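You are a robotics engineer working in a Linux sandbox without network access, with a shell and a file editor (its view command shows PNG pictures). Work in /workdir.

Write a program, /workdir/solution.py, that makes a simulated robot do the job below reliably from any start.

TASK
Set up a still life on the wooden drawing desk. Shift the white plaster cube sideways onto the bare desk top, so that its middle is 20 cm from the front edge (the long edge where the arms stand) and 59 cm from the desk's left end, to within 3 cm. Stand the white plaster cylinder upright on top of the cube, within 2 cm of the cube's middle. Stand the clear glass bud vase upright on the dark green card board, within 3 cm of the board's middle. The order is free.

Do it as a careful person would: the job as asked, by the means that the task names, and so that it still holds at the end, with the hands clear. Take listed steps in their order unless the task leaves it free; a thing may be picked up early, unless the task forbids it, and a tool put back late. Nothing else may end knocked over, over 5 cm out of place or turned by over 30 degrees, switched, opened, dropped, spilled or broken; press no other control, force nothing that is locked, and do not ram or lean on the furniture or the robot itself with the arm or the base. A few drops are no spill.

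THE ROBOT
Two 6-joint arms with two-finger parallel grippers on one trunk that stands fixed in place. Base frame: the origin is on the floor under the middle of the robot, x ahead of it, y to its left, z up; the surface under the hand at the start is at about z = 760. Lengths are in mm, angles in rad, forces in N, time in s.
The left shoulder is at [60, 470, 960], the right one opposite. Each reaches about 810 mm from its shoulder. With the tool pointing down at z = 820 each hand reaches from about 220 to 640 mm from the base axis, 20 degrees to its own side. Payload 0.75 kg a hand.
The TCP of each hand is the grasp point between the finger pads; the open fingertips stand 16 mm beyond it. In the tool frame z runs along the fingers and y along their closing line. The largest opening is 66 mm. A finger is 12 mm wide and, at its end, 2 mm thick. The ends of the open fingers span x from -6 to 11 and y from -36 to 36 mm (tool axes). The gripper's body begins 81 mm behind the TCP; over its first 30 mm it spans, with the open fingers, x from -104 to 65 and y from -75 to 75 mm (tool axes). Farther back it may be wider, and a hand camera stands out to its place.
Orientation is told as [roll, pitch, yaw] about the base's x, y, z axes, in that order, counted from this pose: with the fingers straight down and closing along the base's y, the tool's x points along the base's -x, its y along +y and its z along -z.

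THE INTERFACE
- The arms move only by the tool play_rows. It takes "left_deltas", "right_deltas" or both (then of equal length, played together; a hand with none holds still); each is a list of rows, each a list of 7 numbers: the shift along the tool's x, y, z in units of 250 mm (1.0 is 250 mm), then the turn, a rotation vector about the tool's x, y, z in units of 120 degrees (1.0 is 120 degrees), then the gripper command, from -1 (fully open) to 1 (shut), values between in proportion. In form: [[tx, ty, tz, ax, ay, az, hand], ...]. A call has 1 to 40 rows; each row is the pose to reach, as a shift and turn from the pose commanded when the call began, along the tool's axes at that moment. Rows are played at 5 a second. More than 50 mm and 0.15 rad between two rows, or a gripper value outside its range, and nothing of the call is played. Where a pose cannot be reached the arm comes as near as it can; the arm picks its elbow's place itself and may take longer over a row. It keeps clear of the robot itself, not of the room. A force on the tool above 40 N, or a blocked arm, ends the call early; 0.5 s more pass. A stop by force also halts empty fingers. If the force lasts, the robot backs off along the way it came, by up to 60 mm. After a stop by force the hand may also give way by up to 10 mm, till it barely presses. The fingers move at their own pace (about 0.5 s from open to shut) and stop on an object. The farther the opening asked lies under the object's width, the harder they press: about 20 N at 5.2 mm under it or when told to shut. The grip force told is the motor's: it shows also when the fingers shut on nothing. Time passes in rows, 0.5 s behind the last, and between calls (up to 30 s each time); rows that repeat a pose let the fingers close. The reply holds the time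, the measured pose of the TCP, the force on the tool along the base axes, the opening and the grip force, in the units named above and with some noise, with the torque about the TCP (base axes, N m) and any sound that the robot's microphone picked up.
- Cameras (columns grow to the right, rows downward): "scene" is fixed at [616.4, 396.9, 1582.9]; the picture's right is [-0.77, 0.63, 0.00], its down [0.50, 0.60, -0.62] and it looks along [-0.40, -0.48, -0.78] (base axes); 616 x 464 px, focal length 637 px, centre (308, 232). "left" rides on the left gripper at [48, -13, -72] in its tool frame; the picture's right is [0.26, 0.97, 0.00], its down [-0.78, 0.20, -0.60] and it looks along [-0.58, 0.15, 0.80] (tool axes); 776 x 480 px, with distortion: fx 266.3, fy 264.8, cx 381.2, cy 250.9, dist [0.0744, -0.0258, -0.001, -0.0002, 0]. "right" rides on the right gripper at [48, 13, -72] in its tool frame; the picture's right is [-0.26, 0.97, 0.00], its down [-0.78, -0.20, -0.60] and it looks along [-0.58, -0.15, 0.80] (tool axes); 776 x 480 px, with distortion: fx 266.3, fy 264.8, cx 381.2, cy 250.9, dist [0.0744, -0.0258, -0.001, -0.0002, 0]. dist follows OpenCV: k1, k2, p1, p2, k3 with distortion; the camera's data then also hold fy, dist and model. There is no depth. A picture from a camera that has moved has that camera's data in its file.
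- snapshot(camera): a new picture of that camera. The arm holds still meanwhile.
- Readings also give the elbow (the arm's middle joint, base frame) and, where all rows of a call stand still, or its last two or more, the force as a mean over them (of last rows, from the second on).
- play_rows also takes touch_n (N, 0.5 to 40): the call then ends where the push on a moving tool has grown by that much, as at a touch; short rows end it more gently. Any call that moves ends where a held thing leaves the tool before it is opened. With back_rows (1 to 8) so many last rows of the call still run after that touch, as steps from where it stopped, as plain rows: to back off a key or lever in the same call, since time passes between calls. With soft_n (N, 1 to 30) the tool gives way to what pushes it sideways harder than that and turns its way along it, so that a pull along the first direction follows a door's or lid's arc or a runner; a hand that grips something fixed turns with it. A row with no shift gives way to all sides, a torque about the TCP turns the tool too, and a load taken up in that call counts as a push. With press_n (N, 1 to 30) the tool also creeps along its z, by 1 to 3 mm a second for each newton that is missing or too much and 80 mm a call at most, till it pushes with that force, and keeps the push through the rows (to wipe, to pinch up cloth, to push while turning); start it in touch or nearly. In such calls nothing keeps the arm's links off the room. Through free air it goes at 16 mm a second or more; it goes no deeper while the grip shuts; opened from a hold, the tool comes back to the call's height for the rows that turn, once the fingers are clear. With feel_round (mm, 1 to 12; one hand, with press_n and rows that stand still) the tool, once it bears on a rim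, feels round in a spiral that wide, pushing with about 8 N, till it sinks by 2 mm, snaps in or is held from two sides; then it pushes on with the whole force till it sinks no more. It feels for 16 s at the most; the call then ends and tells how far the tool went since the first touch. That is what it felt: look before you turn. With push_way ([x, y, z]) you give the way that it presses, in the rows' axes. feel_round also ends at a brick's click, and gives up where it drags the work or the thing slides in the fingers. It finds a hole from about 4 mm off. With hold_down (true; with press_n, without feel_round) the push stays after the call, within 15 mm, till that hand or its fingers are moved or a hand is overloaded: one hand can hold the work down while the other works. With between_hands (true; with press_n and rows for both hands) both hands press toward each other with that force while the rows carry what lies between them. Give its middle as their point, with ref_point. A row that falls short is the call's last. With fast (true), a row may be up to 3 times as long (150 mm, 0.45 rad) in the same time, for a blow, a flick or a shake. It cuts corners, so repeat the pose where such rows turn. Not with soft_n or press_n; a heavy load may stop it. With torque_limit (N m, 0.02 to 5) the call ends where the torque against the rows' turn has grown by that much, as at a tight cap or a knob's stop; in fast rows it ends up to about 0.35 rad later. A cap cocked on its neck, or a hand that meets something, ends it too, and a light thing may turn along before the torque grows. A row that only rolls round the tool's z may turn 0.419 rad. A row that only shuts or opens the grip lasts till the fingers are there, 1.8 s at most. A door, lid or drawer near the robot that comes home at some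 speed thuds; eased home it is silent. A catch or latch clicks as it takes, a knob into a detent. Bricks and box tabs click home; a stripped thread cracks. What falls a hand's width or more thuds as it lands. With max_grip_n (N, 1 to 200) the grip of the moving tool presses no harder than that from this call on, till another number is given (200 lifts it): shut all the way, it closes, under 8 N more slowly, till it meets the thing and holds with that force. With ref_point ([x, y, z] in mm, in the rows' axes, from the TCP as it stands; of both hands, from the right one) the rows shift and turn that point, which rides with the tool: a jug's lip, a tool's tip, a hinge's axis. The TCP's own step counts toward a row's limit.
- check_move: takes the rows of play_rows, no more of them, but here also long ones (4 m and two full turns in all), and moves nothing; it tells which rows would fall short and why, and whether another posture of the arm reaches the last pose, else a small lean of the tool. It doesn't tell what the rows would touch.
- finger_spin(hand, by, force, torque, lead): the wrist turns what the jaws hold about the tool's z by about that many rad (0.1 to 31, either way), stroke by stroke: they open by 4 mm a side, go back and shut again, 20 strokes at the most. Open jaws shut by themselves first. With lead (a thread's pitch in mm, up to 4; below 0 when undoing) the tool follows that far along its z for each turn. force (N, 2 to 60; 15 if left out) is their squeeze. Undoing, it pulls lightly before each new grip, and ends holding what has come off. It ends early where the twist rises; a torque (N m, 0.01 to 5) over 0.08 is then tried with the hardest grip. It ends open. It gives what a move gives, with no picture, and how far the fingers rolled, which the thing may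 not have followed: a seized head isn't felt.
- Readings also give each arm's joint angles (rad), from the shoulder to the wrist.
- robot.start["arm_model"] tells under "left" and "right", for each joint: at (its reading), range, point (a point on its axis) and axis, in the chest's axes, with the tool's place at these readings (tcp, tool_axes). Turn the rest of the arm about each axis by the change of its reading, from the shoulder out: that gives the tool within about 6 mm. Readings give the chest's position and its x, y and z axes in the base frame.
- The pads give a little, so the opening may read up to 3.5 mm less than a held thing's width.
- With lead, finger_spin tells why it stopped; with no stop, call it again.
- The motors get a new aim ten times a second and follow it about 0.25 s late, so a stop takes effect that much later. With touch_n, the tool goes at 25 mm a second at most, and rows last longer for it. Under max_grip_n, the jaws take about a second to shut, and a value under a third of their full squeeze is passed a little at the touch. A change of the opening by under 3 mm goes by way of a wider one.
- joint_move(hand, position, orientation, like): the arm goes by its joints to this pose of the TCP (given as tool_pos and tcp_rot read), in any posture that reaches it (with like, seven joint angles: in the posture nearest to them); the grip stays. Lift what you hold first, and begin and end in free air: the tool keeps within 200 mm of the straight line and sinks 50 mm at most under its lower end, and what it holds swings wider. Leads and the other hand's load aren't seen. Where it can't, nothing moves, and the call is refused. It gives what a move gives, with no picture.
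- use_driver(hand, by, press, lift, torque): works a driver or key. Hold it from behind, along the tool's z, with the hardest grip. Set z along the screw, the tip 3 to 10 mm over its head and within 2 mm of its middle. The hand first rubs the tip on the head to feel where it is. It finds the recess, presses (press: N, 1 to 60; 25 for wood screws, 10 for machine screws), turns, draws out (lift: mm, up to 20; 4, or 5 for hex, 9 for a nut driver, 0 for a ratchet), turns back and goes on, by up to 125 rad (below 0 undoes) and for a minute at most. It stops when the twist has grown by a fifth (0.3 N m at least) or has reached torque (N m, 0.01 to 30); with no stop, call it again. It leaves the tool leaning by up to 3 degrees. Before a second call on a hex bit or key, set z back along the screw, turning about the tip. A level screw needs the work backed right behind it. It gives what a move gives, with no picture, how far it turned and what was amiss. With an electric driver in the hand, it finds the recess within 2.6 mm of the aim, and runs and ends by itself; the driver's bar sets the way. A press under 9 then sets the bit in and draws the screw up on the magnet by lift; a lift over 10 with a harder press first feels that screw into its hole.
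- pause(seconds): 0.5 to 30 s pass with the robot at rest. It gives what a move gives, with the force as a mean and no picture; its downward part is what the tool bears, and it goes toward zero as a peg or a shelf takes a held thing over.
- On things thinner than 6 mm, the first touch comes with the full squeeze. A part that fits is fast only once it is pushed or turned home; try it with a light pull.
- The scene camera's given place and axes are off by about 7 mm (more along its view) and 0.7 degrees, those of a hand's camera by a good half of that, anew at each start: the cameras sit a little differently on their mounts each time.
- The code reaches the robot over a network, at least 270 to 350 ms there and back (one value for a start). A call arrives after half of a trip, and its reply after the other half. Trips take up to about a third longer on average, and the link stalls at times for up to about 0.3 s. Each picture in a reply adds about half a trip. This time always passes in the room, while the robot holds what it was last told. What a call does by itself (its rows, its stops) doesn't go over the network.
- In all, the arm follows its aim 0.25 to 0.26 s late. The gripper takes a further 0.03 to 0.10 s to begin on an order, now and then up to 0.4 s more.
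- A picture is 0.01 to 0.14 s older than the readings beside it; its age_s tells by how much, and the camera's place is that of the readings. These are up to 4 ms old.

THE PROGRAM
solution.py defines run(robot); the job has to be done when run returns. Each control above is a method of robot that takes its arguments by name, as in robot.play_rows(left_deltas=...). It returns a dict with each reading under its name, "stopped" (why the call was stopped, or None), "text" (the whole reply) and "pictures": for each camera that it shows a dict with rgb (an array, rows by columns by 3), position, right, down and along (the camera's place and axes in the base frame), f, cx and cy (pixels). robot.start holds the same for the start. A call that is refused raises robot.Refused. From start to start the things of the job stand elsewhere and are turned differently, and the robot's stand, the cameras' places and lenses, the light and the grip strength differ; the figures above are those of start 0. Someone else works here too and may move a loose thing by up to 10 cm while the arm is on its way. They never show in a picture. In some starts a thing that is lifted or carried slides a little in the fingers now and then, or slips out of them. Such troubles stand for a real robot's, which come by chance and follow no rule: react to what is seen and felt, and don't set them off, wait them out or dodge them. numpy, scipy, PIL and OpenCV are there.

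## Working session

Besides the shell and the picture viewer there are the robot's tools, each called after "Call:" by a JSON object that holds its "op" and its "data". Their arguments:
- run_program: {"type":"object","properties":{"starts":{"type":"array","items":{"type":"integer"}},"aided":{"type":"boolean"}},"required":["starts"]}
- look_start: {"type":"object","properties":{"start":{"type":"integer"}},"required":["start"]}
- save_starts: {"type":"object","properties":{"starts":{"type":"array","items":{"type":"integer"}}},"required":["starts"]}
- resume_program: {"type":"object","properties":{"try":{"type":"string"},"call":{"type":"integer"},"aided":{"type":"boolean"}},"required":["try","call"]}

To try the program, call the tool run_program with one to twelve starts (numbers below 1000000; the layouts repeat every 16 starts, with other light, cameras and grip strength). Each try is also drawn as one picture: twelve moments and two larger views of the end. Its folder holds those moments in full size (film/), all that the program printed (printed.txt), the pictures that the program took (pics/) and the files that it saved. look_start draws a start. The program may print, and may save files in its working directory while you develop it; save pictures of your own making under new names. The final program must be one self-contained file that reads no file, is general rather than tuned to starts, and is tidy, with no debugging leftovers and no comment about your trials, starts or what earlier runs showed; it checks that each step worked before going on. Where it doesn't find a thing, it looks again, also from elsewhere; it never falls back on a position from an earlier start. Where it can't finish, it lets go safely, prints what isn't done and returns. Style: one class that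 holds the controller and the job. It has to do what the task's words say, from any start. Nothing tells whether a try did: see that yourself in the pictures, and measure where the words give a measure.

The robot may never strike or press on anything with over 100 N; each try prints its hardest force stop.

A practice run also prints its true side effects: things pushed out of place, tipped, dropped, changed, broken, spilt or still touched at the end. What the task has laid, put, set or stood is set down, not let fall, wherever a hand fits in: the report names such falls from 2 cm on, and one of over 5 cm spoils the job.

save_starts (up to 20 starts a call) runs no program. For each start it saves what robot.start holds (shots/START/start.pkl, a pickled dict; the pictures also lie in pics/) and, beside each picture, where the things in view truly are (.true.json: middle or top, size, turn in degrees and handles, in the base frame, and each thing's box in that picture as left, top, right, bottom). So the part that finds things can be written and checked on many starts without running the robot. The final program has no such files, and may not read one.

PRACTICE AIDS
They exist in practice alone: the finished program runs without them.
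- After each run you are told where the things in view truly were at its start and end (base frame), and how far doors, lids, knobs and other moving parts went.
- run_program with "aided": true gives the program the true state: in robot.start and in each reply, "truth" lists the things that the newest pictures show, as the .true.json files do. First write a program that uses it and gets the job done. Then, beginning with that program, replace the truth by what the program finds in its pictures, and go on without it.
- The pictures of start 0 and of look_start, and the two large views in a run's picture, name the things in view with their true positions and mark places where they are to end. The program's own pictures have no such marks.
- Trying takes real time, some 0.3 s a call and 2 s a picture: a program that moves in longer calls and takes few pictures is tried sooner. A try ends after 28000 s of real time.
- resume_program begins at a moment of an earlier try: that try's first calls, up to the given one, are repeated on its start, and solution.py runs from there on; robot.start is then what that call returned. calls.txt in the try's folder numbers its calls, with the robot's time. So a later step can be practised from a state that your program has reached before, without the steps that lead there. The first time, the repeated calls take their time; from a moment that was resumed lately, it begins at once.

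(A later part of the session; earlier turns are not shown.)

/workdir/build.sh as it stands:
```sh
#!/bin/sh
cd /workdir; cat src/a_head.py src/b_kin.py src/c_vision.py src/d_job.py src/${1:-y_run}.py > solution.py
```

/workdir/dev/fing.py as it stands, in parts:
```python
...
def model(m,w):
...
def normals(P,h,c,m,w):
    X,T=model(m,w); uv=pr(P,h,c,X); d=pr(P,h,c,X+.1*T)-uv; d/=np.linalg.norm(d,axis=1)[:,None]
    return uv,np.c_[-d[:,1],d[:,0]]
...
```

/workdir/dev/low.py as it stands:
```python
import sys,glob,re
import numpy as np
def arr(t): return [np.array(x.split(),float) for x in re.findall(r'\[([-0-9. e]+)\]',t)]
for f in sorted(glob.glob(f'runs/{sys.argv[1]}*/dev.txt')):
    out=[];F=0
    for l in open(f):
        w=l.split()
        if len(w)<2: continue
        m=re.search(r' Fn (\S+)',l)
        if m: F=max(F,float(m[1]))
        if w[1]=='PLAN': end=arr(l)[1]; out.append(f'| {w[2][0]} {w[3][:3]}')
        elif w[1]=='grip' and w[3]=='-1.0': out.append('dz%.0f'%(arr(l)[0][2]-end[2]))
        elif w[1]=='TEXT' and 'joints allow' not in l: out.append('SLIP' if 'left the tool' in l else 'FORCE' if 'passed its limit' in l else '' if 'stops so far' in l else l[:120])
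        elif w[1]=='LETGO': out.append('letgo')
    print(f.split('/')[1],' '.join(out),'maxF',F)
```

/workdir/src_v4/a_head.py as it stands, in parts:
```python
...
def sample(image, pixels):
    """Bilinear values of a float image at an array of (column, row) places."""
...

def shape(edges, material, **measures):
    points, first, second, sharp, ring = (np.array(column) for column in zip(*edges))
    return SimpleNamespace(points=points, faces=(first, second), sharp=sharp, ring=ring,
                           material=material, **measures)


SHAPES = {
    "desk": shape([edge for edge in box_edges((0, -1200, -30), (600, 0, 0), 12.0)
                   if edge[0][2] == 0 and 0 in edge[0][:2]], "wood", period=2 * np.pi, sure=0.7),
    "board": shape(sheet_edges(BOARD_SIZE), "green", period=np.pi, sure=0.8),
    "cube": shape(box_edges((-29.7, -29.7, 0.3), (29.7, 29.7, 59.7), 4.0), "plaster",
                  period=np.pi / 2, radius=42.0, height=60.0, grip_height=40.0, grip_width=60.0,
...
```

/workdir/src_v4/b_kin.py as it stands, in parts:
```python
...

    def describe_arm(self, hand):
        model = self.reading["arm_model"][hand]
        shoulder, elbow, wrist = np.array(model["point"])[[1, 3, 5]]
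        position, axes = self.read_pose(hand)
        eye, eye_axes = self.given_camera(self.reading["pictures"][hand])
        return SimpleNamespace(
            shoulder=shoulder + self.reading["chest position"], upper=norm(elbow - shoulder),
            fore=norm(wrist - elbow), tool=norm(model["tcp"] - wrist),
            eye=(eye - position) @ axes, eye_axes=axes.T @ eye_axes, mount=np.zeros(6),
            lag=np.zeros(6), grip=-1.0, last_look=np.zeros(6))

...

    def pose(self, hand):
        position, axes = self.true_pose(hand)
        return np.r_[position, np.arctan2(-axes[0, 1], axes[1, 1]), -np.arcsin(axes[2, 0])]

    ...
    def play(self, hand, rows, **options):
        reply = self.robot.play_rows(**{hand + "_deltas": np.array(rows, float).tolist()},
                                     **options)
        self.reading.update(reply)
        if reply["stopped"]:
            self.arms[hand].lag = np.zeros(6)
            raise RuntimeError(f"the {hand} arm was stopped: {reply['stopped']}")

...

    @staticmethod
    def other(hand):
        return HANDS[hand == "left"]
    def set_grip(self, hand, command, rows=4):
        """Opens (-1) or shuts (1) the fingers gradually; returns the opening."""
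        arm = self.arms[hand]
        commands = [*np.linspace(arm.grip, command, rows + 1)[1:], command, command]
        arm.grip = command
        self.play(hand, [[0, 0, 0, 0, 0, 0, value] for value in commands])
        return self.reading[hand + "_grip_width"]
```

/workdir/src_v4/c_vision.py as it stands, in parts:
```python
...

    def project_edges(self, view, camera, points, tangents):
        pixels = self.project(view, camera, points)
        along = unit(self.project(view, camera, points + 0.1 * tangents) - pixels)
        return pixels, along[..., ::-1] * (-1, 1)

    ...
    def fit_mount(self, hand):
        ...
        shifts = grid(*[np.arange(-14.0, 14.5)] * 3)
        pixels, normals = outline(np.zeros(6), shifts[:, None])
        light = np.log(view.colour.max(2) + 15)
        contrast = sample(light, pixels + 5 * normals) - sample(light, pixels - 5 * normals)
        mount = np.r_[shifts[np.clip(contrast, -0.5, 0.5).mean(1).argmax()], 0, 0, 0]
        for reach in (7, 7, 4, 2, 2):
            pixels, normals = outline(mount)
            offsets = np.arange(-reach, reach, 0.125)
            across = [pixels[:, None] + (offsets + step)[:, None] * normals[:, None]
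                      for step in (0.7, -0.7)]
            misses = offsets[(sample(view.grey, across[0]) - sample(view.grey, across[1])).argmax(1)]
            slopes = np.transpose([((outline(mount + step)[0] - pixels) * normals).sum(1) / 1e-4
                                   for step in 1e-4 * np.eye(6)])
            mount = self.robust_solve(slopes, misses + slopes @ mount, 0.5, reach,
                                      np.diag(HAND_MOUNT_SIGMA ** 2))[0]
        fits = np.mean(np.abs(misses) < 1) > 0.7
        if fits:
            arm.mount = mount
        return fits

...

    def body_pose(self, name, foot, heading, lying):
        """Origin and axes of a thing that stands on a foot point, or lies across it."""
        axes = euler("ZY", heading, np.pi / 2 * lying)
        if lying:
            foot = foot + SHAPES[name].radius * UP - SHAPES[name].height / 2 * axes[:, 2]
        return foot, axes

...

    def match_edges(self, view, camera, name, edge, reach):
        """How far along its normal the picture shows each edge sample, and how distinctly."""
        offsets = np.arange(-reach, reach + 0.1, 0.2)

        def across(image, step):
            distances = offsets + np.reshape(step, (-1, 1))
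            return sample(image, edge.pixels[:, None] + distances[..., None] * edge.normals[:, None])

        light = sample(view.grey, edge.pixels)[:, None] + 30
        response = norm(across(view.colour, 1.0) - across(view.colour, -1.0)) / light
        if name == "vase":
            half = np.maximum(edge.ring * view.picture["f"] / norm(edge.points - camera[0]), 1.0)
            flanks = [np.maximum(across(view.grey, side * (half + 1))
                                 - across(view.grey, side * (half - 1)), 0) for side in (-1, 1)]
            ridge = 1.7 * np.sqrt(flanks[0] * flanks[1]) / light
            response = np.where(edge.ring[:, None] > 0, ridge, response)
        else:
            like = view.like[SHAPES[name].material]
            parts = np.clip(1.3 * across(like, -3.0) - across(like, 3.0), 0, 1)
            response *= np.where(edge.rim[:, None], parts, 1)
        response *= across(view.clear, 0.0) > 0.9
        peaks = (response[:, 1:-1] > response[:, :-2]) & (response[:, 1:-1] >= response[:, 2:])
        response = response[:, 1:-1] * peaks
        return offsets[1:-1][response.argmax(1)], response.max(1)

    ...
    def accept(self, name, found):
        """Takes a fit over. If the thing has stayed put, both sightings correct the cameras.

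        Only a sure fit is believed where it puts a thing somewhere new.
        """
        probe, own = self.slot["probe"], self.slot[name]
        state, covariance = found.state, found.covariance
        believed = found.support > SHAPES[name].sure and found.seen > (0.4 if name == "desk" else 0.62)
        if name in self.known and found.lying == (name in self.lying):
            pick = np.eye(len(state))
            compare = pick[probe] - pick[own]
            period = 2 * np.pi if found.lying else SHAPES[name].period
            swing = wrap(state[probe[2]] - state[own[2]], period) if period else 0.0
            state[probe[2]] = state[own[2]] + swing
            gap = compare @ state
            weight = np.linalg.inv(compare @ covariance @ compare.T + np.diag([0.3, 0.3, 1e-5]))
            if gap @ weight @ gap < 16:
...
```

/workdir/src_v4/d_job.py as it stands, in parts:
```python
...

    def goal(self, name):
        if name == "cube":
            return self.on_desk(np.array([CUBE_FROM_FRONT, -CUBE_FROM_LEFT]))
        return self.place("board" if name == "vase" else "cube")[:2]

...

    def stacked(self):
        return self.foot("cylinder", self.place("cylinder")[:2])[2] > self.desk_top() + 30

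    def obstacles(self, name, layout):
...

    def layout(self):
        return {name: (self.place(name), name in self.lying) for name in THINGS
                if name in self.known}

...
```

```bash
cd /workdir && python3 - <<'E'
import re
def sub(f,a,b):
    t=open(f).read(); assert t.count(a)==1,(f,a,t.count(a)); open(f,'w').write(t.replace(a,b))
sub('src/c_vision.py','''            across = [pixels[:, None] + (offsets + step)[:, None] * normals[:, None]
                      for step in (0.7, -0.7)]
            misses = offsets[(sample(view.grey, across[0]) - sample(view.grey, across[1])).argmax(1)]
''','''            across = pixels[:, None] + offsets[:, None] * normals[:, None]
            outer, inner = (sample(view.grey, across + step * normals[:, None])
                            for step in (0.7, -0.7))
            misses = offsets[(outer - inner).argmax(1)]
''')
sub('src/c_vision.py','''            distances = offsets + np.reshape(step, (-1, 1))
            return sample(image, edge.pixels[:, None] + distances[..., None] * edge.normals[:, None])
''','''            distances = (offsets + np.reshape(step, (-1, 1)))[..., None]
            return sample(image, edge.pixels[:, None] + distances * edge.normals[:, None])
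''')
sub('src/c_vision.py','''        believed = found.support > SHAPES[name].sure and found.seen > (0.4 if name == "desk" else 0.62)
''','''        least = 0.4 if name == "desk" else 0.62
        believed = found.support > SHAPES[name].sure and found.seen > least
''')
t=open('src/a_head.py').read().rstrip('\n')+'\n\n'; open('src/a_head.py','w').write(t)
t=open('src/b_kin.py').read().lstrip('\n'); open('src/b_kin.py','w').write(t)
E
./build.sh; python3 - <<'E'
import ast,re,collections
s=open('/workdir/solution.py').read(); t=ast.parse(s)
names=[n.name for n in ast.walk(t) if isinstance(n,(ast.FunctionDef,ast.ClassDef))]
for n in t.body:
    if isinstance(n,ast.Assign): names+=[x.id for tt in n.targets for x in ast.walk(tt) if isinstance(x,ast.Name)]
    if isinstance(n,(ast.Import,ast.ImportFrom)): names+=[a.asname or a.name for a in n.names]
print('unused',[n for n in names if len(re.findall(r'\b'+n+r'\b',s))<2])
for f in ast.walk(t):
    if isinstance(f,ast.FunctionDef):
        st={x.id for x in ast.walk(f) if isinstance(x,ast.Name) and isinstance(x.ctx,ast.Store)}|{a.arg for a in f.args.args}
        ld={x.id for x in ast.walk(f) if isinstance(x,ast.Name) and isinstance(x.ctx,ast.Load)}
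        if st-ld-{'_'}: print(f.name,st-ld)
print('no doc',[f.name for f in ast.walk(t) if isinstance(f,ast.FunctionDef) and not ast.get_docstring(f)])
print(max(map(len,s.split('\n'))), s.count('\n'), re.findall(r'\n\n\n +\S.*',s))
E
grep -n "options\b" solution.py | head; grep -n "rows=" solution.py
```

```text
unused ['run', '__init__']
body_pose {'self'}
match_edges {'self'}
no doc ['turn_vector', 'norm', 'unit', 'wrap', 'grid', 'ramp', 'shape', 'run', 'radial', '__init__', 'describe_arm', 'read_pose', 'read_joints', 'pose', 'play', 'other', 'given_camera', 'project_edges', 'desk_top', 'goal', 'stacked', 'layout', 'is_holding', 'check_hold', 'park', 'outline', 'across']
100 1112 ['\n\n\n    # Cameras']
272:        options = np.array([poses * (1, 1, 1, 1, share) for share in np.linspace(1, 0, 7)])
273:        best = np.minimum(self.leeway(hand, options), 0.3).argmax(0)
274:        return np.choose(best[..., None], options)
278:    def play(self, hand, rows, **options):
280:                                     **options)
919:        options = []
923:                options.append((direct.cost, direct))
925:                options += islice(self.openings(name, spots), 24)
926:            if any(cost < FAIR_COST for cost, _ in options):
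928:        if not options:
346:    def set_grip(self, hand, command, rows=4):
```

```bash
cd /workdir && python3 - <<'E'
def sub(f,a,b):
    t=open(f).read(); assert t.count(a)==1,(f,a,t.count(a)); open(f,'w').write(t.replace(a,b))
A,B,C,D=('src/a_head.py','src/b_kin.py','src/c_vision.py','src/d_job.py')
for f in (A,B,C):
    t=open(f).read().strip('\n')+'\n\n'; open(f,'w').write(t)
t=open(D).read().strip('\n')+'\n'; open(D,'w').write(t)
sub(B,'''    def play(self, hand, rows, **options):
        reply = self.robot.play_rows(**{hand + "_deltas": np.array(rows, float).tolist()},
                                     **options)
''','''    def play(self, hand, rows):
        """Plays rows on one hand; a call that is stopped is a trouble."""
        reply = self.robot.play_rows(**{hand + "_deltas": np.array(rows, float).tolist()})
''')
sub(B,'def set_grip(self, hand, command, rows=4):','def set_grip(self, hand, command):')
sub(B,'np.linspace(arm.grip, command, rows + 1)[1:]','np.linspace(arm.grip, command, 5)[1:]')
sub(B,'''    def describe_arm(self, hand):
''','''    def describe_arm(self, hand):
        """An arm's link lengths and the place of its camera, with room for its running state."""
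''')
sub(B,'''    def pose(self, hand):
''','''    def pose(self, hand):
        """The true tool pose of a hand."""
''')
sub(C,'''    def body_pose(self, name, foot, heading, lying):''','''    @staticmethod
    def body_pose(name, foot, heading, lying):''')
sub(C,'''    def match_edges(self, view, camera, name, edge, reach):''','''    @staticmethod
    def match_edges(view, camera, name, edge, reach):''')
sub(C,'''    def project_edges(self, view, camera, points, tangents):
''','''    def project_edges(self, view, camera, points, tangents):
        """Pixels of edge samples, and the edges' normals in the picture."""
''')
sub(D,'''    def goal(self, name):
''','''    def goal(self, name):
        """The spot where a thing is to stand."""
''')
sub(D,'''    def stacked(self):
''','''    def stacked(self):
        """Whether the cylinder is on the cube."""
''')
sub(D,'''    def layout(self):
''','''    def layout(self):
        """The place of each known thing, and whether it lies."""
''')
sub(A,'''def shape(edges, material, **measures):
''','''def shape(edges, material, **measures):
    """A thing's model. It looks the same after a turn by period (0: round); a fit in which
    more than the share sure of its outline agrees with the picture is believed."""
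''')
E
./build.sh z_dev && python3 -c "import ast;ast.parse(open('solution.py').read())" && grep -n -B3 "^    # " solution.py | grep -v '^--' | cut -c1-80 && sh dev/pl.sh 2>&1 | tail -17 | cut -c1-170
```

```text
197-        self.state = np.zeros(ends[-1])
198-        self.state[self.slot["top"]] = DESK_HEIGHT
199-
200:    # Kinematics
277-        best = np.minimum(self.leeway(hand, options), 0.3).argmax(0)
278-        return np.choose(best[..., None], options)
279-
280:    # Motion
355-        self.play(hand, [[0, 0, 0, 0, 0, 0, value] for value in commands])
356-        return self.reading[hand + "_grip_width"]
357-
358:    # Cameras
473-            arm.mount = mount
474-        return fits
475-
476:    # Estimation
752-                shown.add(name)
753-        return shown
754-
755:    # Planning
938-            raise RuntimeError("there is no safe way to go on")
939-        return min(options, key=itemgetter(0))[1]
940-
941:    # Handling
1046-            self.lower(plan, self.carry_aside(plan))
1047-        self.release(plan)
1048-
1049:    # The job

 l vase t0.35 ->365.,20. 0.56 0.43 8.0s; r vase t0.44 ->480.,-160. 0.94 0.42 0.1s; l cylinder t0.61 ->470.,-20. 1.63 0.23 0.2s; 
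 l cylinder t0.61 ->470.,-20. 1.43 0.23 10.3s; l vase t0.44 ->340.,-30. 1.20 0.40 4.8s; r vase t0.35 ->480.,-160. 0.84 0.57 0.1s; 
 l cylinder t0.44 ->420.,30. 0.89 0.32 5.7s; l vase t0.44 ->315.,70. 1.24 0.32 3.6s; r vase t0.52 ->430.,-110. 1.29 0.22 0.1s; 
 l cylinder t0.44 ->420.,30. 0.79 0.33 14.4s; l vase t0.61 ->315.,-80. 2.44 0.18 5.2s; r vase t0.35 ->430.,-110. 0.40 0.59 0.1s; 
 l cylinder t0.44 ->420.,30. 0.80 0.39 11.1s; l vase t0.44 ->315.,-30. 1.62 0.31 5.4s; r vase t0.35 ->430.,-110. 0.49 0.58 0.1s; 
 r cylinder t0.61 ->470.,-20. 1.31 0.33 7.3s; l vase t0.44 ->340.,-30. 0.98 0.40 5.5s; r vase t0.35 ->480.,-160. 0.84 0.57 0.1s; 
 l vase t0.35 ->315.,70. 1.61 0.54 8.4s; r vase t0.44 ->430.,-110. 1.00 0.31 0.1s; l cylinder t0.44 ->420.,30. 0.90 0.32 0.1s; 
 r vase t0.61 ->430.,-160. 2.48 0.26 0.1s; l cylinder t0.52 ->420.,-20. 1.70 0.31 0.2s; 
 r vase t0.7 ->430.,-160. 2.46 0.21 0.1s; l cylinder t0.52 ->420.,-20. 0.90 0.31 0.2s; 
 l vase t0.35 ->365.,70. 0.49 0.33 6.4s; r vase t0.52 ->480.,-160. 1.38 0.26 0.1s; l cylinder t0.61 ->470.,-20. 1.35 0.23 0.1s; 
 l cylinder t0.52 ->470.,30. 1.05 0.31 10.5s; l vase t0.35 ->340.,20. 0.99 0.53 4.0s; r vase t0.35 ->480.,-110. 0.85 0.39 0.1s; 
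 l cylinder t0.52 ->420.,30. 1.03 0.32 10.1s; l vase t0.44 ->315.,-5. 1.44 0.38 4.8s; r vase t0.35 ->430.,-110. 0.60 0.49 0.1s; 
 l vase t0.35 ->340.,95. 0.35 0.49 6.0s; r vase t0.61 ->430.,-160. 1.66 0.24 0.1s; l cylinder t0.52 ->420.,-20. 1.11 0.31 0.1s; 
 r cylinder t0.44 ->420.,-20. 1.06 0.40 9.0s; l vase t0.35 ->290.,20. 0.65 0.49 7.5s; r vase t0.35 ->430.,-160. 1.05 0.40 0.1s; 
 l cylinder t0.61 ->470.,-20. 1.48 0.24 8.4s; l vase t0.35 ->340.,20. 0.85 0.56 4.9s; r vase t0.44 ->480.,-160. 1.12 0.42 0.1s; 
 l vase t0.61 ->430.,-60. 3.04 0.20 6.0s; l cylinder t0.35 ->420.,80. 0.79 0.44 0.1s; 
```

Call:
{"op": "run_program", "data": {"starts": [28,29,30,31,32,33,34,35,36,37,38,39]}}

```text
start 28: the program ran to its end; ended at 293 s after 132 calls; force stops 0; side effects: none; picture: runs/015_start28/film.png
truly, at the start (base frame, mm): plaster cube middle [430.0, -160.0, 792.0], turned -90.0 degrees; desk front strip top [355.0, -115.0, 760.0], turned -90.0 degrees; plaster cylinder middle [395.0, 194.0, 810.0], turned -27.0 degrees; bud vase middle [427.0, 93.0, 835.0], turned 52.0 degrees; mount board middle [430.0, -160.0, 761.0], turned -90.0 degrees; push pin middle [555.0, 153.0, 773.0], turned -90.0 degrees; push pin middle [538.0, -211.0, 773.0], turned -90.0 degrees; eraser middle [600.0, -5.0, 766.0], turned -20.0 degrees; pencil study sheet middle [635.0, -145.0, 760.0], its own corners [[530.0, -71.0, 760.0], [530.0, -219.0, 760.0], [740.0, -219.0, 760.0], [740.0, -71.0, 760.0]], 100% lying open; block magnet middle [563.0, 386.0, 763.0], turned -66.0 degrees
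truly, at the end (base frame, mm): plaster cube middle [424.0, -14.0, 790.0], turned -91.0 degrees; desk front strip top [355.0, -115.0, 760.0], turned -90.0 degrees; plaster cylinder middle [426.0, -16.0, 870.0], turned -15.0 degrees; bud vase middle [428.0, -158.0, 837.0], turned 52.0 degrees; mount board middle [430.0, -160.0, 761.0], turned -90.0 degrees; push pin middle [538.0, -211.0, 773.0], turned -90.0 degrees; block magnet middle [563.0, 386.0, 763.0], turned -66.0 degrees; wing nut middle [580.0, 517.0, 816.0], turned -90.0 degrees; washer middle [580.0, 517.0, 804.0], turned -90.0 degrees; washer middle [580.0, 517.0, 802.0], turned -90.0 degrees; hex lock nut middle [580.0, 517.0, 797.0], turned -90.0 degrees; push pin middle [555.0, 153.0, 773.0], turned -90.0 degrees; spare sheet middle [660.0, -385.0, 760.0], its own corners [[509.0, -284.0, 760.0], [514.0, -494.0, 760.0], [811.0, -486.0, 760.0], [806.0, -276.0, 760.0]], 100% lying open
The still life is set up.

start 29: the program ran to its end; ended at 310 s after 134 calls; force stops 0; side effects: none; picture: runs/015_start29/film.png
truly, at the start (base frame, mm): plaster cube middle [430.0, -160.0, 792.0], turned -90.0 degrees; desk front strip top [355.0, -115.0, 760.0], turned -90.0 degrees; plaster cylinder middle [323.0, 17.0, 810.0], turned 60.0 degrees; bud vase middle [422.0, 97.0, 835.0], turned -99.0 degrees; mount board middle [430.0, -160.0, 761.0], turned -90.0 degrees; push pin middle [538.0, -211.0, 773.0], turned -90.0 degrees; push pin middle [538.0, -79.0, 773.0], turned -90.0 degrees; pencil study sheet middle [635.0, -145.0, 760.0], its own corners [[530.0, -71.0, 760.0], [530.0, -219.0, 760.0], [740.0, -219.0, 760.0], [740.0, -71.0, 760.0]], 100% lying open
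truly, at the end (base frame, mm): plaster cube middle [420.0, -16.0, 790.0], turned -65.0 degrees; desk front strip top [355.0, -115.0, 760.0], turned -90.0 degrees; plaster cylinder middle [419.0, -14.0, 870.0], turned 83.0 degrees; bud vase middle [425.0, -161.0, 837.0], turned -97.0 degrees; mount board middle [430.0, -160.0, 761.0], turned -90.0 degrees; block magnet middle [563.0, 386.0, 763.0], turned -66.0 degrees; wing nut middle [580.0, 517.0, 816.0], turned -90.0 degrees; push pin middle [538.0, -211.0, 773.0], turned -90.0 degrees; washer middle [580.0, 517.0, 804.0], turned -90.0 degrees; washer middle [580.0, 517.0, 802.0], turned -90.0 degrees; hex lock nut middle [580.0, 517.0, 797.0], turned -90.0 degrees; push pin middle [555.0, 153.0, 773.0], turned -90.0 degrees
The still life is set up.

start 30: the program ran to its end; ended at 294 s after 128 calls; force stops 0; side effects: none; picture: runs/015_start30/film.png
truly, at the start (base frame, mm): plaster cube middle [480.0, -160.0, 792.0], turned -90.0 degrees; desk front strip top [405.0, -115.0, 760.0], turned -90.0 degrees; plaster cylinder middle [404.0, 125.0, 810.0], turned 92.0 degrees; bud vase middle [500.0, 176.0, 835.0], turned -175.0 degrees; mount board middle [480.0, -160.0, 761.0], turned -90.0 degrees; push pin middle [588.0, -211.0, 773.0], turned -90.0 degrees; push pin middle [588.0, -79.0, 773.0], turned -90.0 degrees
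truly, at the end (base frame, mm): plaster cube middle [473.0, -17.0, 790.0], turned -91.0 degrees; desk front strip top [405.0, -115.0, 760.0], turned -90.0 degrees; plaster cylinder middle [476.0, -19.0, 870.0], turned 45.0 degrees; bud vase middle [479.0, -162.0, 837.0], turned -170.0 degrees; mount board middle [480.0, -160.0, 761.0], turned -90.0 degrees; block magnet middle [613.0, 386.0, 763.0], turned -66.0 degrees; tool drawer middle [475.0, -420.0, 665.0], slid to 0.0 (shut 0.0, open 300.0); wing nut middle [630.0, 517.0, 816.0], turned -90.0 degrees; push pin middle [588.0, -211.0, 773.0], turned -90.0 degrees; washer middle [630.0, 517.0, 804.0], turned -90.0 degrees; washer middle [630.0, 517.0, 802.0], turned -90.0 degrees; hex lock nut middle [630.0, 517.0, 797.0], turned -90.0 degrees; pen drawer middle [476.0, 190.0, 665.0], slid to 0.0 (shut 0.0, open 300.0); push pin middle [605.0, 153.0, 773.0], turned -90.0 degrees
truly, parts that move: tool drawer slides from 0 (shut) to 300 (open) mm: 0 at the start, 0 to 0 on the way, 0 at the end; pen drawer slides from 0 (shut) to 300 (open) mm: 0 at the start, 0 to 0 on the way, 0 at the end
The still life is set up.

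start 31: the program ran to its end; ended at 240 s after 106 calls; force stops 0; side effects: none; picture: runs/015_start31/film.png
truly, at the start (base frame, mm): plaster cube middle [430.0, -60.0, 792.0], turned -90.0 degrees; desk front strip top [355.0, -15.0, 760.0], turned -90.0 degrees; plaster cylinder middle [311.0, 182.0, 810.0], turned -29.0 degrees; bud vase middle [458.0, 196.0, 835.0], turned 164.0 degrees; mount board middle [430.0, -60.0, 761.0], turned -90.0 degrees; push pin middle [555.0, 253.0, 773.0], turned -90.0 degrees; push pin middle [538.0, -111.0, 773.0], turned -90.0 degrees; push pin middle [538.0, 21.0, 773.0], turned -90.0 degrees; pencil study sheet middle [635.0, -45.0, 760.0], its own corners [[530.0, 29.0, 760.0], [530.0, -119.0, 760.0], [740.0, -119.0, 760.0], [740.0, 29.0, 760.0]], 100% lying open; sketch sheet middle [725.0, 375.0, 760.0], its own corners [[550.0, 489.0, 760.0], [550.0, 250.0, 760.0], [900.0, 250.0, 760.0], [900.0, 500.0, 760.0]], 100% lying open; pin dish middle [740.0, 100.0, 767.0], turned -90.0 degrees; push pin middle [749.0, 93.0, 769.0], turned 15.0 degrees; push pin middle [732.0, 21.0, 773.0], turned -90.0 degrees; spare sheet middle [660.0, -285.0, 760.0], its own corners [[509.0, -184.0, 760.0], [514.0, -394.0, 760.0], [811.0, -386.0, 760.0], [806.0, -176.0, 760.0]], 100% lying open; push pin middle [732.0, -111.0, 773.0], turned -90.0 degrees
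truly, at the end (base frame, mm): plaster cube middle [423.0, 79.0, 790.0], turned -90.0 degrees; desk front strip top [355.0, -15.0, 760.0], turned -90.0 degrees; plaster cylinder middle [423.0, 78.0, 870.0], turned -29.0 degrees; bud vase middle [431.0, -61.0, 837.0], turned 175.0 degrees; mount board middle [430.0, -60.0, 761.0], turned -90.0 degrees; push pin middle [555.0, 253.0, 773.0], turned -90.0 degrees; block magnet middle [563.0, 486.0, 763.0], turned -66.0 degrees; mount board middle [550.0, -535.0, 761.0], turned -87.0 degrees; push pin middle [538.0, -111.0, 773.0], turned -90.0 degrees; wing nut middle [580.0, 617.0, 816.0], turned -90.0 degrees; washer middle [580.0, 617.0, 804.0], turned -90.0 degrees; washer middle [580.0, 617.0, 802.0], turned -90.0 degrees; hex lock nut middle [580.0, 617.0, 797.0], turned -90.0 degrees; ruler middle [660.0, -425.0, 761.0], turned -2.0 degrees
The still life is set up.

start 32: the program ran to its end; ended at 297 s after 130 calls; force stops 0; side effects: none; picture: runs/015_start32/film.png
truly, at the start (base frame, mm): plaster cube middle [480.0, -160.0, 792.0], turned -90.0 degrees; desk front strip top [405.0, -115.0, 760.0], turned -90.0 degrees; plaster cylinder middle [350.0, 184.0, 810.0], turned -174.0 degrees; bud vase middle [478.0, 113.0, 835.0], turned 112.0 degrees; mount board middle [480.0, -160.0, 761.0], turned -90.0 degrees; push pin middle [588.0, -211.0, 773.0], turned -90.0 degrees; push pin middle [588.0, -79.0, 773.0], turned -90.0 degrees; push pin middle [605.0, 153.0, 773.0], turned -90.0 degrees
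truly, at the end (base frame, mm): plaster cube middle [470.0, -18.0, 790.0], turned -90.0 degrees; desk front strip top [405.0, -115.0, 760.0], turned -90.0 degrees; plaster cylinder middle [472.0, -19.0, 870.0], turned -140.0 degrees; bud vase middle [478.0, -159.0, 837.0], turned 116.0 degrees; mount board middle [480.0, -160.0, 761.0], turned -90.0 degrees; tool drawer middle [475.0, -420.0, 665.0], slid to 0.0 (shut 0.0, open 300.0); push pin middle [588.0, -211.0, 773.0], turned -90.0 degrees; block magnet middle [613.0, 386.0, 763.0], turned -66.0 degrees; wing nut middle [630.0, 517.0, 816.0], turned -90.0 degrees; washer middle [630.0, 517.0, 804.0], turned -90.0 degrees; washer middle [630.0, 517.0, 802.0], turned -90.0 degrees; hex lock nut middle [630.0, 517.0, 797.0], turned -90.0 degrees; pen drawer middle [476.0, 190.0, 665.0], slid to 0.0 (shut 0.0, open 300.0)
truly, parts that move: tool drawer slides from 0 (shut) to 300 (open) mm: 0 at the start, 0 to 0 on the way, 0 at the end; pen drawer slides from 0 (shut) to 300 (open) mm: 0 at the start, 0 to 0 on the way, 0 at the end
The still life is set up.

start 33: the program ran to its end; ended at 289 s after 131 calls; force stops 0; side effects: none; picture: runs/015_start33/film.png
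truly, at the start (base frame, mm): plaster cube middle [480.0, -160.0, 792.0], turned -90.0 degrees; desk front strip top [405.0, -115.0, 760.0], turned -90.0 degrees; plaster cylinder middle [384.0, 106.0, 810.0], turned 166.0 degrees; bud vase middle [525.0, 202.0, 835.0], turned -16.0 degrees; mount board middle [480.0, -160.0, 761.0], turned -90.0 degrees; push pin middle [605.0, 154.0, 773.0], turned -90.0 degrees; push pin middle [588.0, -79.0, 773.0], turned -90.0 degrees; pen drawer middle [475.0, 190.0, 665.0], slid to 0.0 (shut 0.0, open 300.0); push pin middle [588.0, -211.0, 773.0], turned -90.0 degrees; eraser middle [650.0, -5.0, 766.0], turned -20.0 degrees
truly, at the end (base frame, mm): plaster cube middle [472.0, -18.0, 790.0], turned -91.0 degrees; desk front strip top [405.0, -115.0, 760.0], turned -90.0 degrees; plaster cylinder middle [473.0, -21.0, 870.0], turned -160.0 degrees; bud vase middle [480.0, -161.0, 837.0], turned -16.0 degrees; mount board middle [480.0, -160.0, 761.0], turned -90.0 degrees; block magnet middle [613.0, 386.0, 763.0], turned -66.0 degrees; tool drawer middle [475.0, -420.0, 665.0], slid to 0.0 (shut 0.0, open 300.0); push pin middle [588.0, -211.0, 773.0], turned -90.0 degrees; wing nut middle [630.0, 517.0, 816.0], turned -90.0 degrees; washer middle [630.0, 517.0, 804.0], turned -90.0 degrees; washer middle [630.0, 517.0, 802.0], turned -90.0 degrees; hex lock nut middle [630.0, 517.0, 797.0], turned -90.0 degrees; pen drawer middle [475.0, 190.0, 665.0], slid to 0.0 (shut 0.0, open 300.0); push pin middle [605.0, 154.0, 773.0], turned -90.0 degrees
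truly, parts that move: pen drawer slides from 0 (shut) to 300 (open) mm: 0 at the start, 0 to 0 on the way, 0 at the end; tool drawer slides from 0 (shut) to 300 (open) mm: 0 at the start, 0 to 0 on the way, 0 at the end
The still life is set up.

start 34: the program ran to its end; ended at 341 s after 145 calls; force stops 0; side effects: none; picture: runs/015_start34/film.png
truly, at the start (base frame, mm): plaster cube middle [430.0, -110.0, 792.0], turned -90.0 degrees; desk front strip top [355.0, -65.0, 760.0], turned -90.0 degrees; plaster cylinder middle [329.0, 142.0, 810.0], turned -12.0 degrees; bud vase middle [543.0, 133.0, 835.0], turned 112.0 degrees; mount board middle [430.0, -110.0, 761.0], turned -90.0 degrees; push pin middle [555.0, 204.0, 773.0], turned -90.0 degrees; push pin middle [538.0, -161.0, 773.0], turned -90.0 degrees; push pin middle [538.0, -29.0, 773.0], turned -90.0 degrees; pen drawer middle [425.0, 240.0, 665.0], slid to 0.0 (shut 0.0, open 300.0); eraser middle [600.0, 45.0, 766.0], turned -20.0 degrees
truly, at the end (base frame, mm): plaster cube middle [423.0, 33.0, 790.0], turned -90.0 degrees; desk front strip top [355.0, -65.0, 760.0], turned -90.0 degrees; plaster cylinder middle [423.0, 32.0, 870.0], turned -9.0 degrees; bud vase middle [431.0, -112.0, 837.0], turned 108.0 degrees; mount board middle [430.0, -110.0, 761.0], turned -90.0 degrees; block magnet middle [563.0, 436.0, 763.0], turned -66.0 degrees; push pin middle [555.0, 204.0, 773.0], turned -90.0 degrees; wing nut middle [580.0, 567.0, 816.0], turned -90.0 degrees; washer middle [580.0, 567.0, 804.0], turned -90.0 degrees; push pin middle [538.0, -161.0, 773.0], turned -90.0 degrees; washer middle [580.0, 567.0, 802.0], turned -90.0 degrees; hex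 lock nut middle [580.0, 567.0, 797.0], turned -90.0 degrees; mount board middle [550.0, -585.0, 761.0], turned -87.0 degrees; spare sheet middle [660.0, -335.0, 760.0], its own corners [[509.0, -234.0, 760.0], [514.0, -444.0, 760.0], [811.0, -436.0, 760.0], [806.0, -226.0, 760.0]], 100% lying open
truly, parts that move: pen drawer slides from 0 (shut) to 300 (open) mm: 0 at the start, 0 to 0 on the way, 0 at the end; tool drawer slides from 0 (shut) to 300 (open) mm: 0 at the start, 0 to 0 on the way, 0 at the end
Trouble: the left arm was stopped: stopped in row 12 (left hand): the held thing left the tool; the commanded pose is now the measured one.
The still life is set up.

start 35: the program ran to its end; ended at 298 s after 121 calls; force stops 0; side effects: none; picture: runs/015_start35/film.png
truly, at the start (base frame, mm): plaster cube middle [430.0, -110.0, 792.0], turned -90.0 degrees; desk front strip top [355.0, -65.0, 760.0], turned -90.0 degrees; plaster cylinder middle [403.0, 168.0, 810.0], turned 144.0 degrees; bud vase middle [508.0, 98.0, 835.0], turned -99.0 degrees; mount board middle [430.0, -110.0, 761.0], turned -90.0 degrees; push pin middle [538.0, -161.0, 773.0], turned -90.0 degrees; push pin middle [538.0, -29.0, 773.0], turned -90.0 degrees; pencil study sheet middle [635.0, -95.0, 760.0], its own corners [[530.0, -21.0, 760.0], [530.0, -169.0, 760.0], [740.0, -169.0, 760.0], [740.0, -21.0, 760.0]], 100% lying open; push pin middle [555.0, 203.0, 773.0], turned -90.0 degrees; spare sheet middle [660.0, -335.0, 760.0], its own corners [[509.0, -234.0, 760.0], [514.0, -444.0, 760.0], [811.0, -436.0, 760.0], [806.0, -226.0, 760.0]], 100% lying open; eraser middle [600.0, 45.0, 766.0], turned -20.0 degrees; push pin middle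 [732.0, -161.0, 773.0], turned -90.0 degrees; pen drawer middle [426.0, 240.0, 665.0], slid to 0.0 (shut 0.0, open 300.0); push pin middle [732.0, -29.0, 773.0], turned -90.0 degrees; ruler middle [660.0, -475.0, 761.0], turned -2.0 degrees
truly, at the end (base frame, mm): plaster cube middle [420.0, 31.0, 790.0], turned -93.0 degrees; desk front strip top [355.0, -65.0, 760.0], turned -90.0 degrees; plaster cylinder middle [409.0, 32.0, 870.0], turned 146.0 degrees; bud vase middle [430.0, -112.0, 837.0], turned -55.0 degrees; mount board middle [430.0, -110.0, 761.0], turned -90.0 degrees; block magnet middle [563.0, 436.0, 763.0], turned -66.0 degrees; push pin middle [555.0, 203.0, 773.0], turned -90.0 degrees; pen drawer middle [426.0, 240.0, 665.0], slid to 0.0 (shut 0.0, open 300.0); wing nut middle [580.0, 567.0, 816.0], turned -90.0 degrees; push pin middle [538.0, -161.0, 773.0], turned -90.0 degrees; washer middle [580.0, 567.0, 804.0], turned -90.0 degrees; washer middle [580.0, 567.0, 802.0], turned -90.0 degrees; hex lock nut middle [580.0, 567.0, 797.0], turned -90.0 degrees; mount board middle [550.0, -585.0, 761.0], turned -87.0 degrees
truly, parts that move: pen drawer slides from 0 (shut) to 300 (open) mm: 0 at the start, 0 to 0 on the way, 0 at the end; tool drawer slides from 0 (shut) to 300 (open) mm: 0 at the start, 0 to 0 on the way, 0 at the end
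The still life is set up.

start 36: the program ran to its end; ended at 302 s after 132 calls; force stops 0; side effects: none; picture: runs/015_start36/film.png
truly, at the start (base frame, mm): plaster cube middle [430.0, -110.0, 792.0], turned -90.0 degrees; desk front strip top [355.0, -65.0, 760.0], turned -90.0 degrees; plaster cylinder middle [377.0, 176.0, 810.0], turned -148.0 degrees; bud vase middle [525.0, 134.0, 835.0], turned -14.0 degrees; mount board middle [430.0, -110.0, 761.0], turned -90.0 degrees; push pin middle [538.0, -161.0, 773.0], turned -90.0 degrees; push pin middle [538.0, -29.0, 773.0], turned -90.0 degrees; push pin middle [555.0, 204.0, 773.0], turned -90.0 degrees; eraser middle [600.0, 45.0, 766.0], turned -20.0 degrees; pencil study sheet middle [635.0, -95.0, 760.0], its own corners [[530.0, -21.0, 760.0], [530.0, -169.0, 760.0], [740.0, -169.0, 760.0], [740.0, -21.0, 760.0]], 100% lying open
truly, at the end (base frame, mm): plaster cube middle [423.0, 32.0, 790.0], turned -90.0 degrees; desk front strip top [355.0, -65.0, 760.0], turned -90.0 degrees; plaster cylinder middle [424.0, 31.0, 870.0], turned -147.0 degrees; bud vase middle [431.0, -111.0, 837.0], turned -2.0 degrees; mount board middle [430.0, -110.0, 761.0], turned -90.0 degrees; block magnet middle [563.0, 436.0, 763.0], turned -66.0 degrees; push pin middle [555.0, 204.0, 773.0], turned -90.0 degrees; wing nut middle [580.0, 567.0, 816.0], turned -90.0 degrees; push pin middle [538.0, -161.0, 773.0], turned -90.0 degrees; washer middle [580.0, 567.0, 804.0], turned -90.0 degrees; washer middle [580.0, 567.0, 802.0], turned -90.0 degrees; hex lock nut middle [580.0, 567.0, 797.0], turned -90.0 degrees; mount board middle [550.0, -585.0, 761.0], turned -87.0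 degrees
truly, parts that move: desk lamp switch turns from -22 (shut) to 22 (open) degrees: -22 at the start, -22 to -22 on the way, -22 at the end; tool drawer slides from 0 (shut) to 300 (open) mm: 0 at the start, 0 to 0 on the way, 0 at the end
The still life is set up.

start 37: the program ran to its end; ended at 304 s after 130 calls; force stops 0; side effects: none; picture: runs/015_start37/film.png
truly, at the start (base frame, mm): plaster cube middle [480.0, -160.0, 792.0], turned -90.0 degrees; desk front strip top [405.0, -115.0, 760.0], turned -90.0 degrees; plaster cylinder middle [382.0, 65.0, 810.0], turned 55.0 degrees; bud vase middle [462.0, 161.0, 835.0], turned -104.0 degrees; mount board middle [480.0, -160.0, 761.0], turned -90.0 degrees; push pin middle [588.0, -211.0, 773.0], turned -90.0 degrees; push pin middle [588.0, -79.0, 773.0], turned -90.0 degrees; push pin middle [605.0, 153.0, 773.0], turned -90.0 degrees; pencil study sheet middle [685.0, -145.0, 760.0], its own corners [[580.0, -71.0, 760.0], [580.0, -219.0, 760.0], [790.0, -219.0, 760.0], [790.0, -71.0, 760.0]], 100% lying open; eraser middle [650.0, -5.0, 766.0], turned -20.0 degrees
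truly, at the end (base frame, mm): plaster cube middle [469.0, -18.0, 790.0], turned -93.0 degrees; desk front strip top [405.0, -115.0, 760.0], turned -90.0 degrees; plaster cylinder middle [471.0, -17.0, 870.0], turned 55.0 degrees; bud vase middle [480.0, -162.0, 837.0], turned -102.0 degrees; mount board middle [480.0, -160.0, 761.0], turned -90.0 degrees; block magnet middle [613.0, 386.0, 763.0], turned -66.0 degrees; tool drawer middle [475.0, -420.0, 665.0], slid to 0.0 (shut 0.0, open 300.0); push pin middle [588.0, -211.0, 773.0], turned -90.0 degrees; wing nut middle [630.0, 517.0, 816.0], turned -90.0 degrees; washer middle [630.0, 517.0, 804.0], turned -90.0 degrees; washer middle [630.0, 517.0, 802.0], turned -90.0 degrees; hex lock nut middle [630.0, 517.0, 797.0], turned -90.0 degrees; pen drawer middle [476.0, 190.0, 665.0], slid to 0.0 (shut 0.0, open 300.0); push pin middle [605.0, 153.0, 773.0], turned -90.0 degrees
truly, parts that move: pen drawer slides from 0 (shut) to 300 (open) mm: 0 at the start, 0 to 0 on the way, 0 at the end; tool drawer slides from 0 (shut) to 300 (open) mm: 0 at the start, 0 to 0 on the way, 0 at the end
The still life is set up.

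start 38: the program ran to its end; ended at 301 s after 138 calls; force stops 0; side effects: none; picture: runs/015_start38/film.png
truly, at the start (base frame, mm): plaster cube middle [430.0, -110.0, 792.0], turned -90.0 degrees; desk front strip top [355.0, -65.0, 760.0], turned -90.0 degrees; plaster cylinder middle [328.0, 174.0, 810.0], turned -163.0 degrees; bud vase middle [462.0, 178.0, 835.0], turned 131.0 degrees; mount board middle [430.0, -110.0, 761.0], turned -90.0 degrees; push pin middle [538.0, -161.0, 773.0], turned -90.0 degrees; push pin middle [538.0, -29.0, 773.0], turned -90.0 degrees; eraser middle [600.0, 45.0, 766.0], turned -20.0 degrees; pencil study sheet middle [635.0, -95.0, 760.0], its own corners [[530.0, -21.0, 760.0], [530.0, -169.0, 760.0], [740.0, -169.0, 760.0], [740.0, -21.0, 760.0]], 100% lying open
truly, at the end (base frame, mm): plaster cube middle [421.0, 30.0, 790.0], turned -93.0 degrees; desk front strip top [355.0, -65.0, 760.0], turned -90.0 degrees; plaster cylinder middle [421.0, 30.0, 870.0], turned -167.0 degrees; bud vase middle [430.0, -110.0, 837.0], turned 132.0 degrees; mount board middle [430.0, -110.0, 761.0], turned -90.0 degrees; block magnet middle [563.0, 436.0, 763.0], turned -66.0 degrees; push pin middle [555.0, 204.0, 773.0], turned -90.0 degrees; push pin middle [538.0, -161.0, 773.0], turned -90.0 degrees; wing nut middle [580.0, 567.0, 816.0], turned -90.0 degrees; washer middle [580.0, 567.0, 804.0], turned -90.0 degrees; washer middle [580.0, 567.0, 802.0], turned -90.0 degrees; hex lock nut middle [580.0, 567.0, 797.0], turned -90.0 degrees; mount board middle [550.0, -585.0, 761.0], turned -87.0 degrees
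truly, parts that move: tool drawer slides from 0 (shut) to 300 (open) mm: 0 at the start, 0 to 0 on the way, 0 at the end
Trouble: a thing is not where it was.
The still life is set up.

start 39: the program ran to its end; ended at 237 s after 108 calls; force stops 0; side effects: none; picture: runs/015_start39/film.png
truly, at the start (base frame, mm): plaster cube middle [430.0, -160.0, 792.0], turned -90.0 degrees; desk front strip top [355.0, -115.0, 760.0], turned -90.0 degrees; plaster cylinder middle [268.0, 172.0, 810.0], turned -67.0 degrees; bud vase middle [382.0, 75.0, 835.0], turned 175.0 degrees; mount board middle [430.0, -160.0, 761.0], turned -90.0 degrees; push pin middle [538.0, -211.0, 773.0], turned -90.0 degrees; push pin middle [538.0, -79.0, 773.0], turned -90.0 degrees; pencil study sheet middle [635.0, -145.0, 760.0], its own corners [[530.0, -71.0, 760.0], [530.0, -219.0, 760.0], [740.0, -219.0, 760.0], [740.0, -71.0, 760.0]], 100% lying open; push pin middle [555.0, 154.0, 773.0], turned -90.0 degrees; eraser middle [600.0, -5.0, 766.0], turned -20.0 degrees; spare sheet middle [660.0, -385.0, 760.0], its own corners [[509.0, -284.0, 760.0], [514.0, -494.0, 760.0], [811.0, -486.0, 760.0], [806.0, -276.0, 760.0]], 100% lying open; push pin middle [732.0, -211.0, 773.0], turned -90.0 degrees
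truly, at the end (base frame, mm): plaster cube middle [422.0, -15.0, 790.0], turned -91.0 degrees; desk front strip top [355.0, -115.0, 760.0], turned -90.0 degrees; plaster cylinder middle [423.0, -16.0, 870.0], turned -32.0 degrees; bud vase middle [431.0, -159.0, 837.0], turned 174.0 degrees; mount board middle [430.0, -160.0, 761.0], turned -90.0 degrees; block magnet middle [563.0, 386.0, 763.0], turned -66.0 degrees; push pin middle [538.0, -211.0, 773.0], turned -90.0 degrees; wing nut middle [580.0, 517.0, 816.0], turned -90.0 degrees; washer middle [580.0, 517.0, 804.0], turned -90.0 degrees; washer middle [580.0, 517.0, 802.0], turned -90.0 degrees; hex lock nut middle [580.0, 517.0, 797.0], turned -90.0 degrees; push pin middle [555.0, 154.0, 773.0], turned -90.0 degrees
The still life is set up.
```

```bash
cd /workdir && python3 dev/low.py 015; awk '/PLAN.*cylinder/{f=1} /PLAN.*vase/{f=0} f' runs/015_start35/dev.txt | grep -vE "travel|desk|board|vase" | cut -c1-190
```

```text
015_start28 | r cub dz-10 | l vas dz-14 | r vas dz-10 | l cyl dz-1 maxF 25.0
015_start29 | r cub dz-1 | r cyl dz-8 | l vas dz-11 | r vas dz-9 maxF 25.0
015_start30 | r cub dz2 | l cyl dz-4 | l vas dz-11 | r vas dz2 maxF 25.0
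015_start31 | r cub dz-1 | l vas dz-1 | l cyl dz0 maxF 30.0
015_start32 | r cub dz2 | l vas dz-3 | r vas dz-13 | l cyl dz-6 maxF 29.0
015_start33 | r cub dz-0 | l cyl dz-7 | l vas dz-6 | r vas dz1 maxF 26.0
015_start34 | r cub dz-4 | l cyl SLIP letgo dz24 | l cyl dz-0 | l vas dz6 | r vas dz-5 maxF 24.0
015_start35 | r cub dz30 | l cyl dz25 | l vas dz-5 | r vas 282 TEXT ["right hand out of reach, approached as far as the arm can: row 1 (row 1: the arm can't take that pose from th dz8 dz8 maxF 23.0
015_start36 | r cub dz0 | l cyl dz-1 | l vas dz-10 | r vas dz-9 maxF 27.0
015_start37 | r cub dz-9 | r cyl dz-3 | l vas dz-1 | r vas dz-13 maxF 25.0
015_start38 | r cub dz-6 | l vas dz-7 | r vas dz-12 | l cyl | l cyl dz-8 maxF 25.0
015_start39 | r cub dz-6 | r vas dz-10 | l cyl dz-2 maxF 23.0
112 PLAN left cylinder [410.07 165.12 827.64  -0.2    0.44] [425.92  28.86 887.64  -0.2    0.44] mid [417.99 156.99 864.64  -0.2    0.44] cost 0.79
135 LOOK 15 left [358.26 179.4  938.1   -0.21   0.43]
135     15 cube conf  ok s1.00 v0.95 [425.43  28.41  -0.08] [425.72  28.57  -0.08]
135     15 cylinder conf  ok s1.00 v1.00 [410.12 164.91   0.  ] [410.1 164.9   0. ]
138 take l [384.91, 170.02, 881.31, -0.2, 0.44] miss [1.0, -1.6, 0.3] Fz 3.2 Fn 13 w 65.9 q [1.74, 0.44, 0.7] lee 0.47
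138 LOOK 16 left [386.1  168.23 881.67  -0.2    0.43]
138     16 cube conf  ok s1.00 v0.76 [425.58  28.58  -0.08] [425.53  28.78  -0.08]
138     16 cylinder conf  ok s0.97 v0.92 [409.74 165.07   0.  ] [409.76 165.04   0.  ]
141 take l [384.85, 170.09, 881.25, -0.2, 0.44] miss [-1.3, -0.4, 0.4] Fz -4.7 Fn 16 w 65.9 q [1.76, 0.46, 0.69] lee 0.47
144 take l [400.59, 166.9, 846.81, -0.2, 0.44] miss [0.5, -0.3, 0.8] Fz 4.2 Fn 13 w 65.9 q [1.74, 0.5, 0.61] lee 0.39
146 take l [409.71, 165.06, 826.87, -0.2, 0.44] miss [0.8, 0.4, -0.5] Fz 4.3 Fn 12 w 65.9 q [1.71, 0.52, 0.57] lee 0.35
148 grip left 1.0 52.9 29.3 [411.27 165.25 826.38  -0.2    0.44]
151 carry l [410.07, 165.12, 864.64, -0.2, 0.44] miss [-2.9, 0.6, -6.0] Fz -12.7 Fn 13 w 52.9 q [1.69, 0.44, 0.66] lee 0.35
152 carry l [410.07, 165.12, 864.64, -0.2, 0.44] miss [0.3, 0.4, 0.5] Fz -12.7 Fn 13 w 52.9 q [1.68, 0.44, 0.67] lee 0.44
156 carry l [425.92, 28.86, 924.64, -0.2, 0.44] miss [0.4, -1.3, 3.8] Fz -1.8 Fn 22 w 51.9 q [1.0, 0.36, 1.1] lee 0.30
156 LOOK 17 right [ 292.63 -375.05 1030.44    1.1     0.13]
156 LOOK 18 scene 
156     17 cube conf  ok s0.93 v0.85 [426.25  28.01  -0.06] [425.32  28.08  -0.08]
156     18 cube conf  ok s0.97 v0.80 [424.89  26.57  -0.06] [425.06  27.06  -0.08]
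160 lower l [425.06, 27.06, 923.82, -0.2, 0.44] miss [2.3, -1.2, 4.4] Fz 13.0 Fn 23 w 51.9 q [1.01, 0.37, 1.08] lee 0.30
162 lower l [425.06, 27.06, 923.22, -0.2, 0.44] miss [1.2, 0.8, 4.7] Fz 6.1 Fn 12 w 51.9 q [1.0, 0.36, 1.09] lee 0.30
164 lower l [425.06, 27.06, 922.93, -0.2, 0.44] miss [0.8, 0.9, 5.0] Fz 13.2 Fn 14 w 51.9 q [1.0, 0.36, 1.1] lee 0.30
166 grip left -1.0 65.9 0.1 [419.51  29.06 912.36  -0.19   0.41]
169 release l [396.14, 33.54, 967.44, -0.19, 0.41] miss [0.2, -1.2, -0.9] Fz -6.9 Fn 8 w 65.9 q [1.0, 0.34, 1.22] lee 0.31
171 transfer l [371.21, 37.98, 1005.46, -0.2, 0.44] miss [-1.0, 2.4, -1.9] Fz -0.3 Fn 19 w 65.9 q [1.06, 0.36, 1.25] lee 0.31
171 LOOK 19 left [ 370.61   40.23 1003.55   -0.2     0.44]
171     19 cube conf  ok s1.00 v0.43 [423.64  26.68  -0.06] [424.42  27.05  -0.07]
171     19 cylinder conf  ok s0.89 v0.59 [414.56  28.07   0.  ] [414.57  28.07   0.  ]
```

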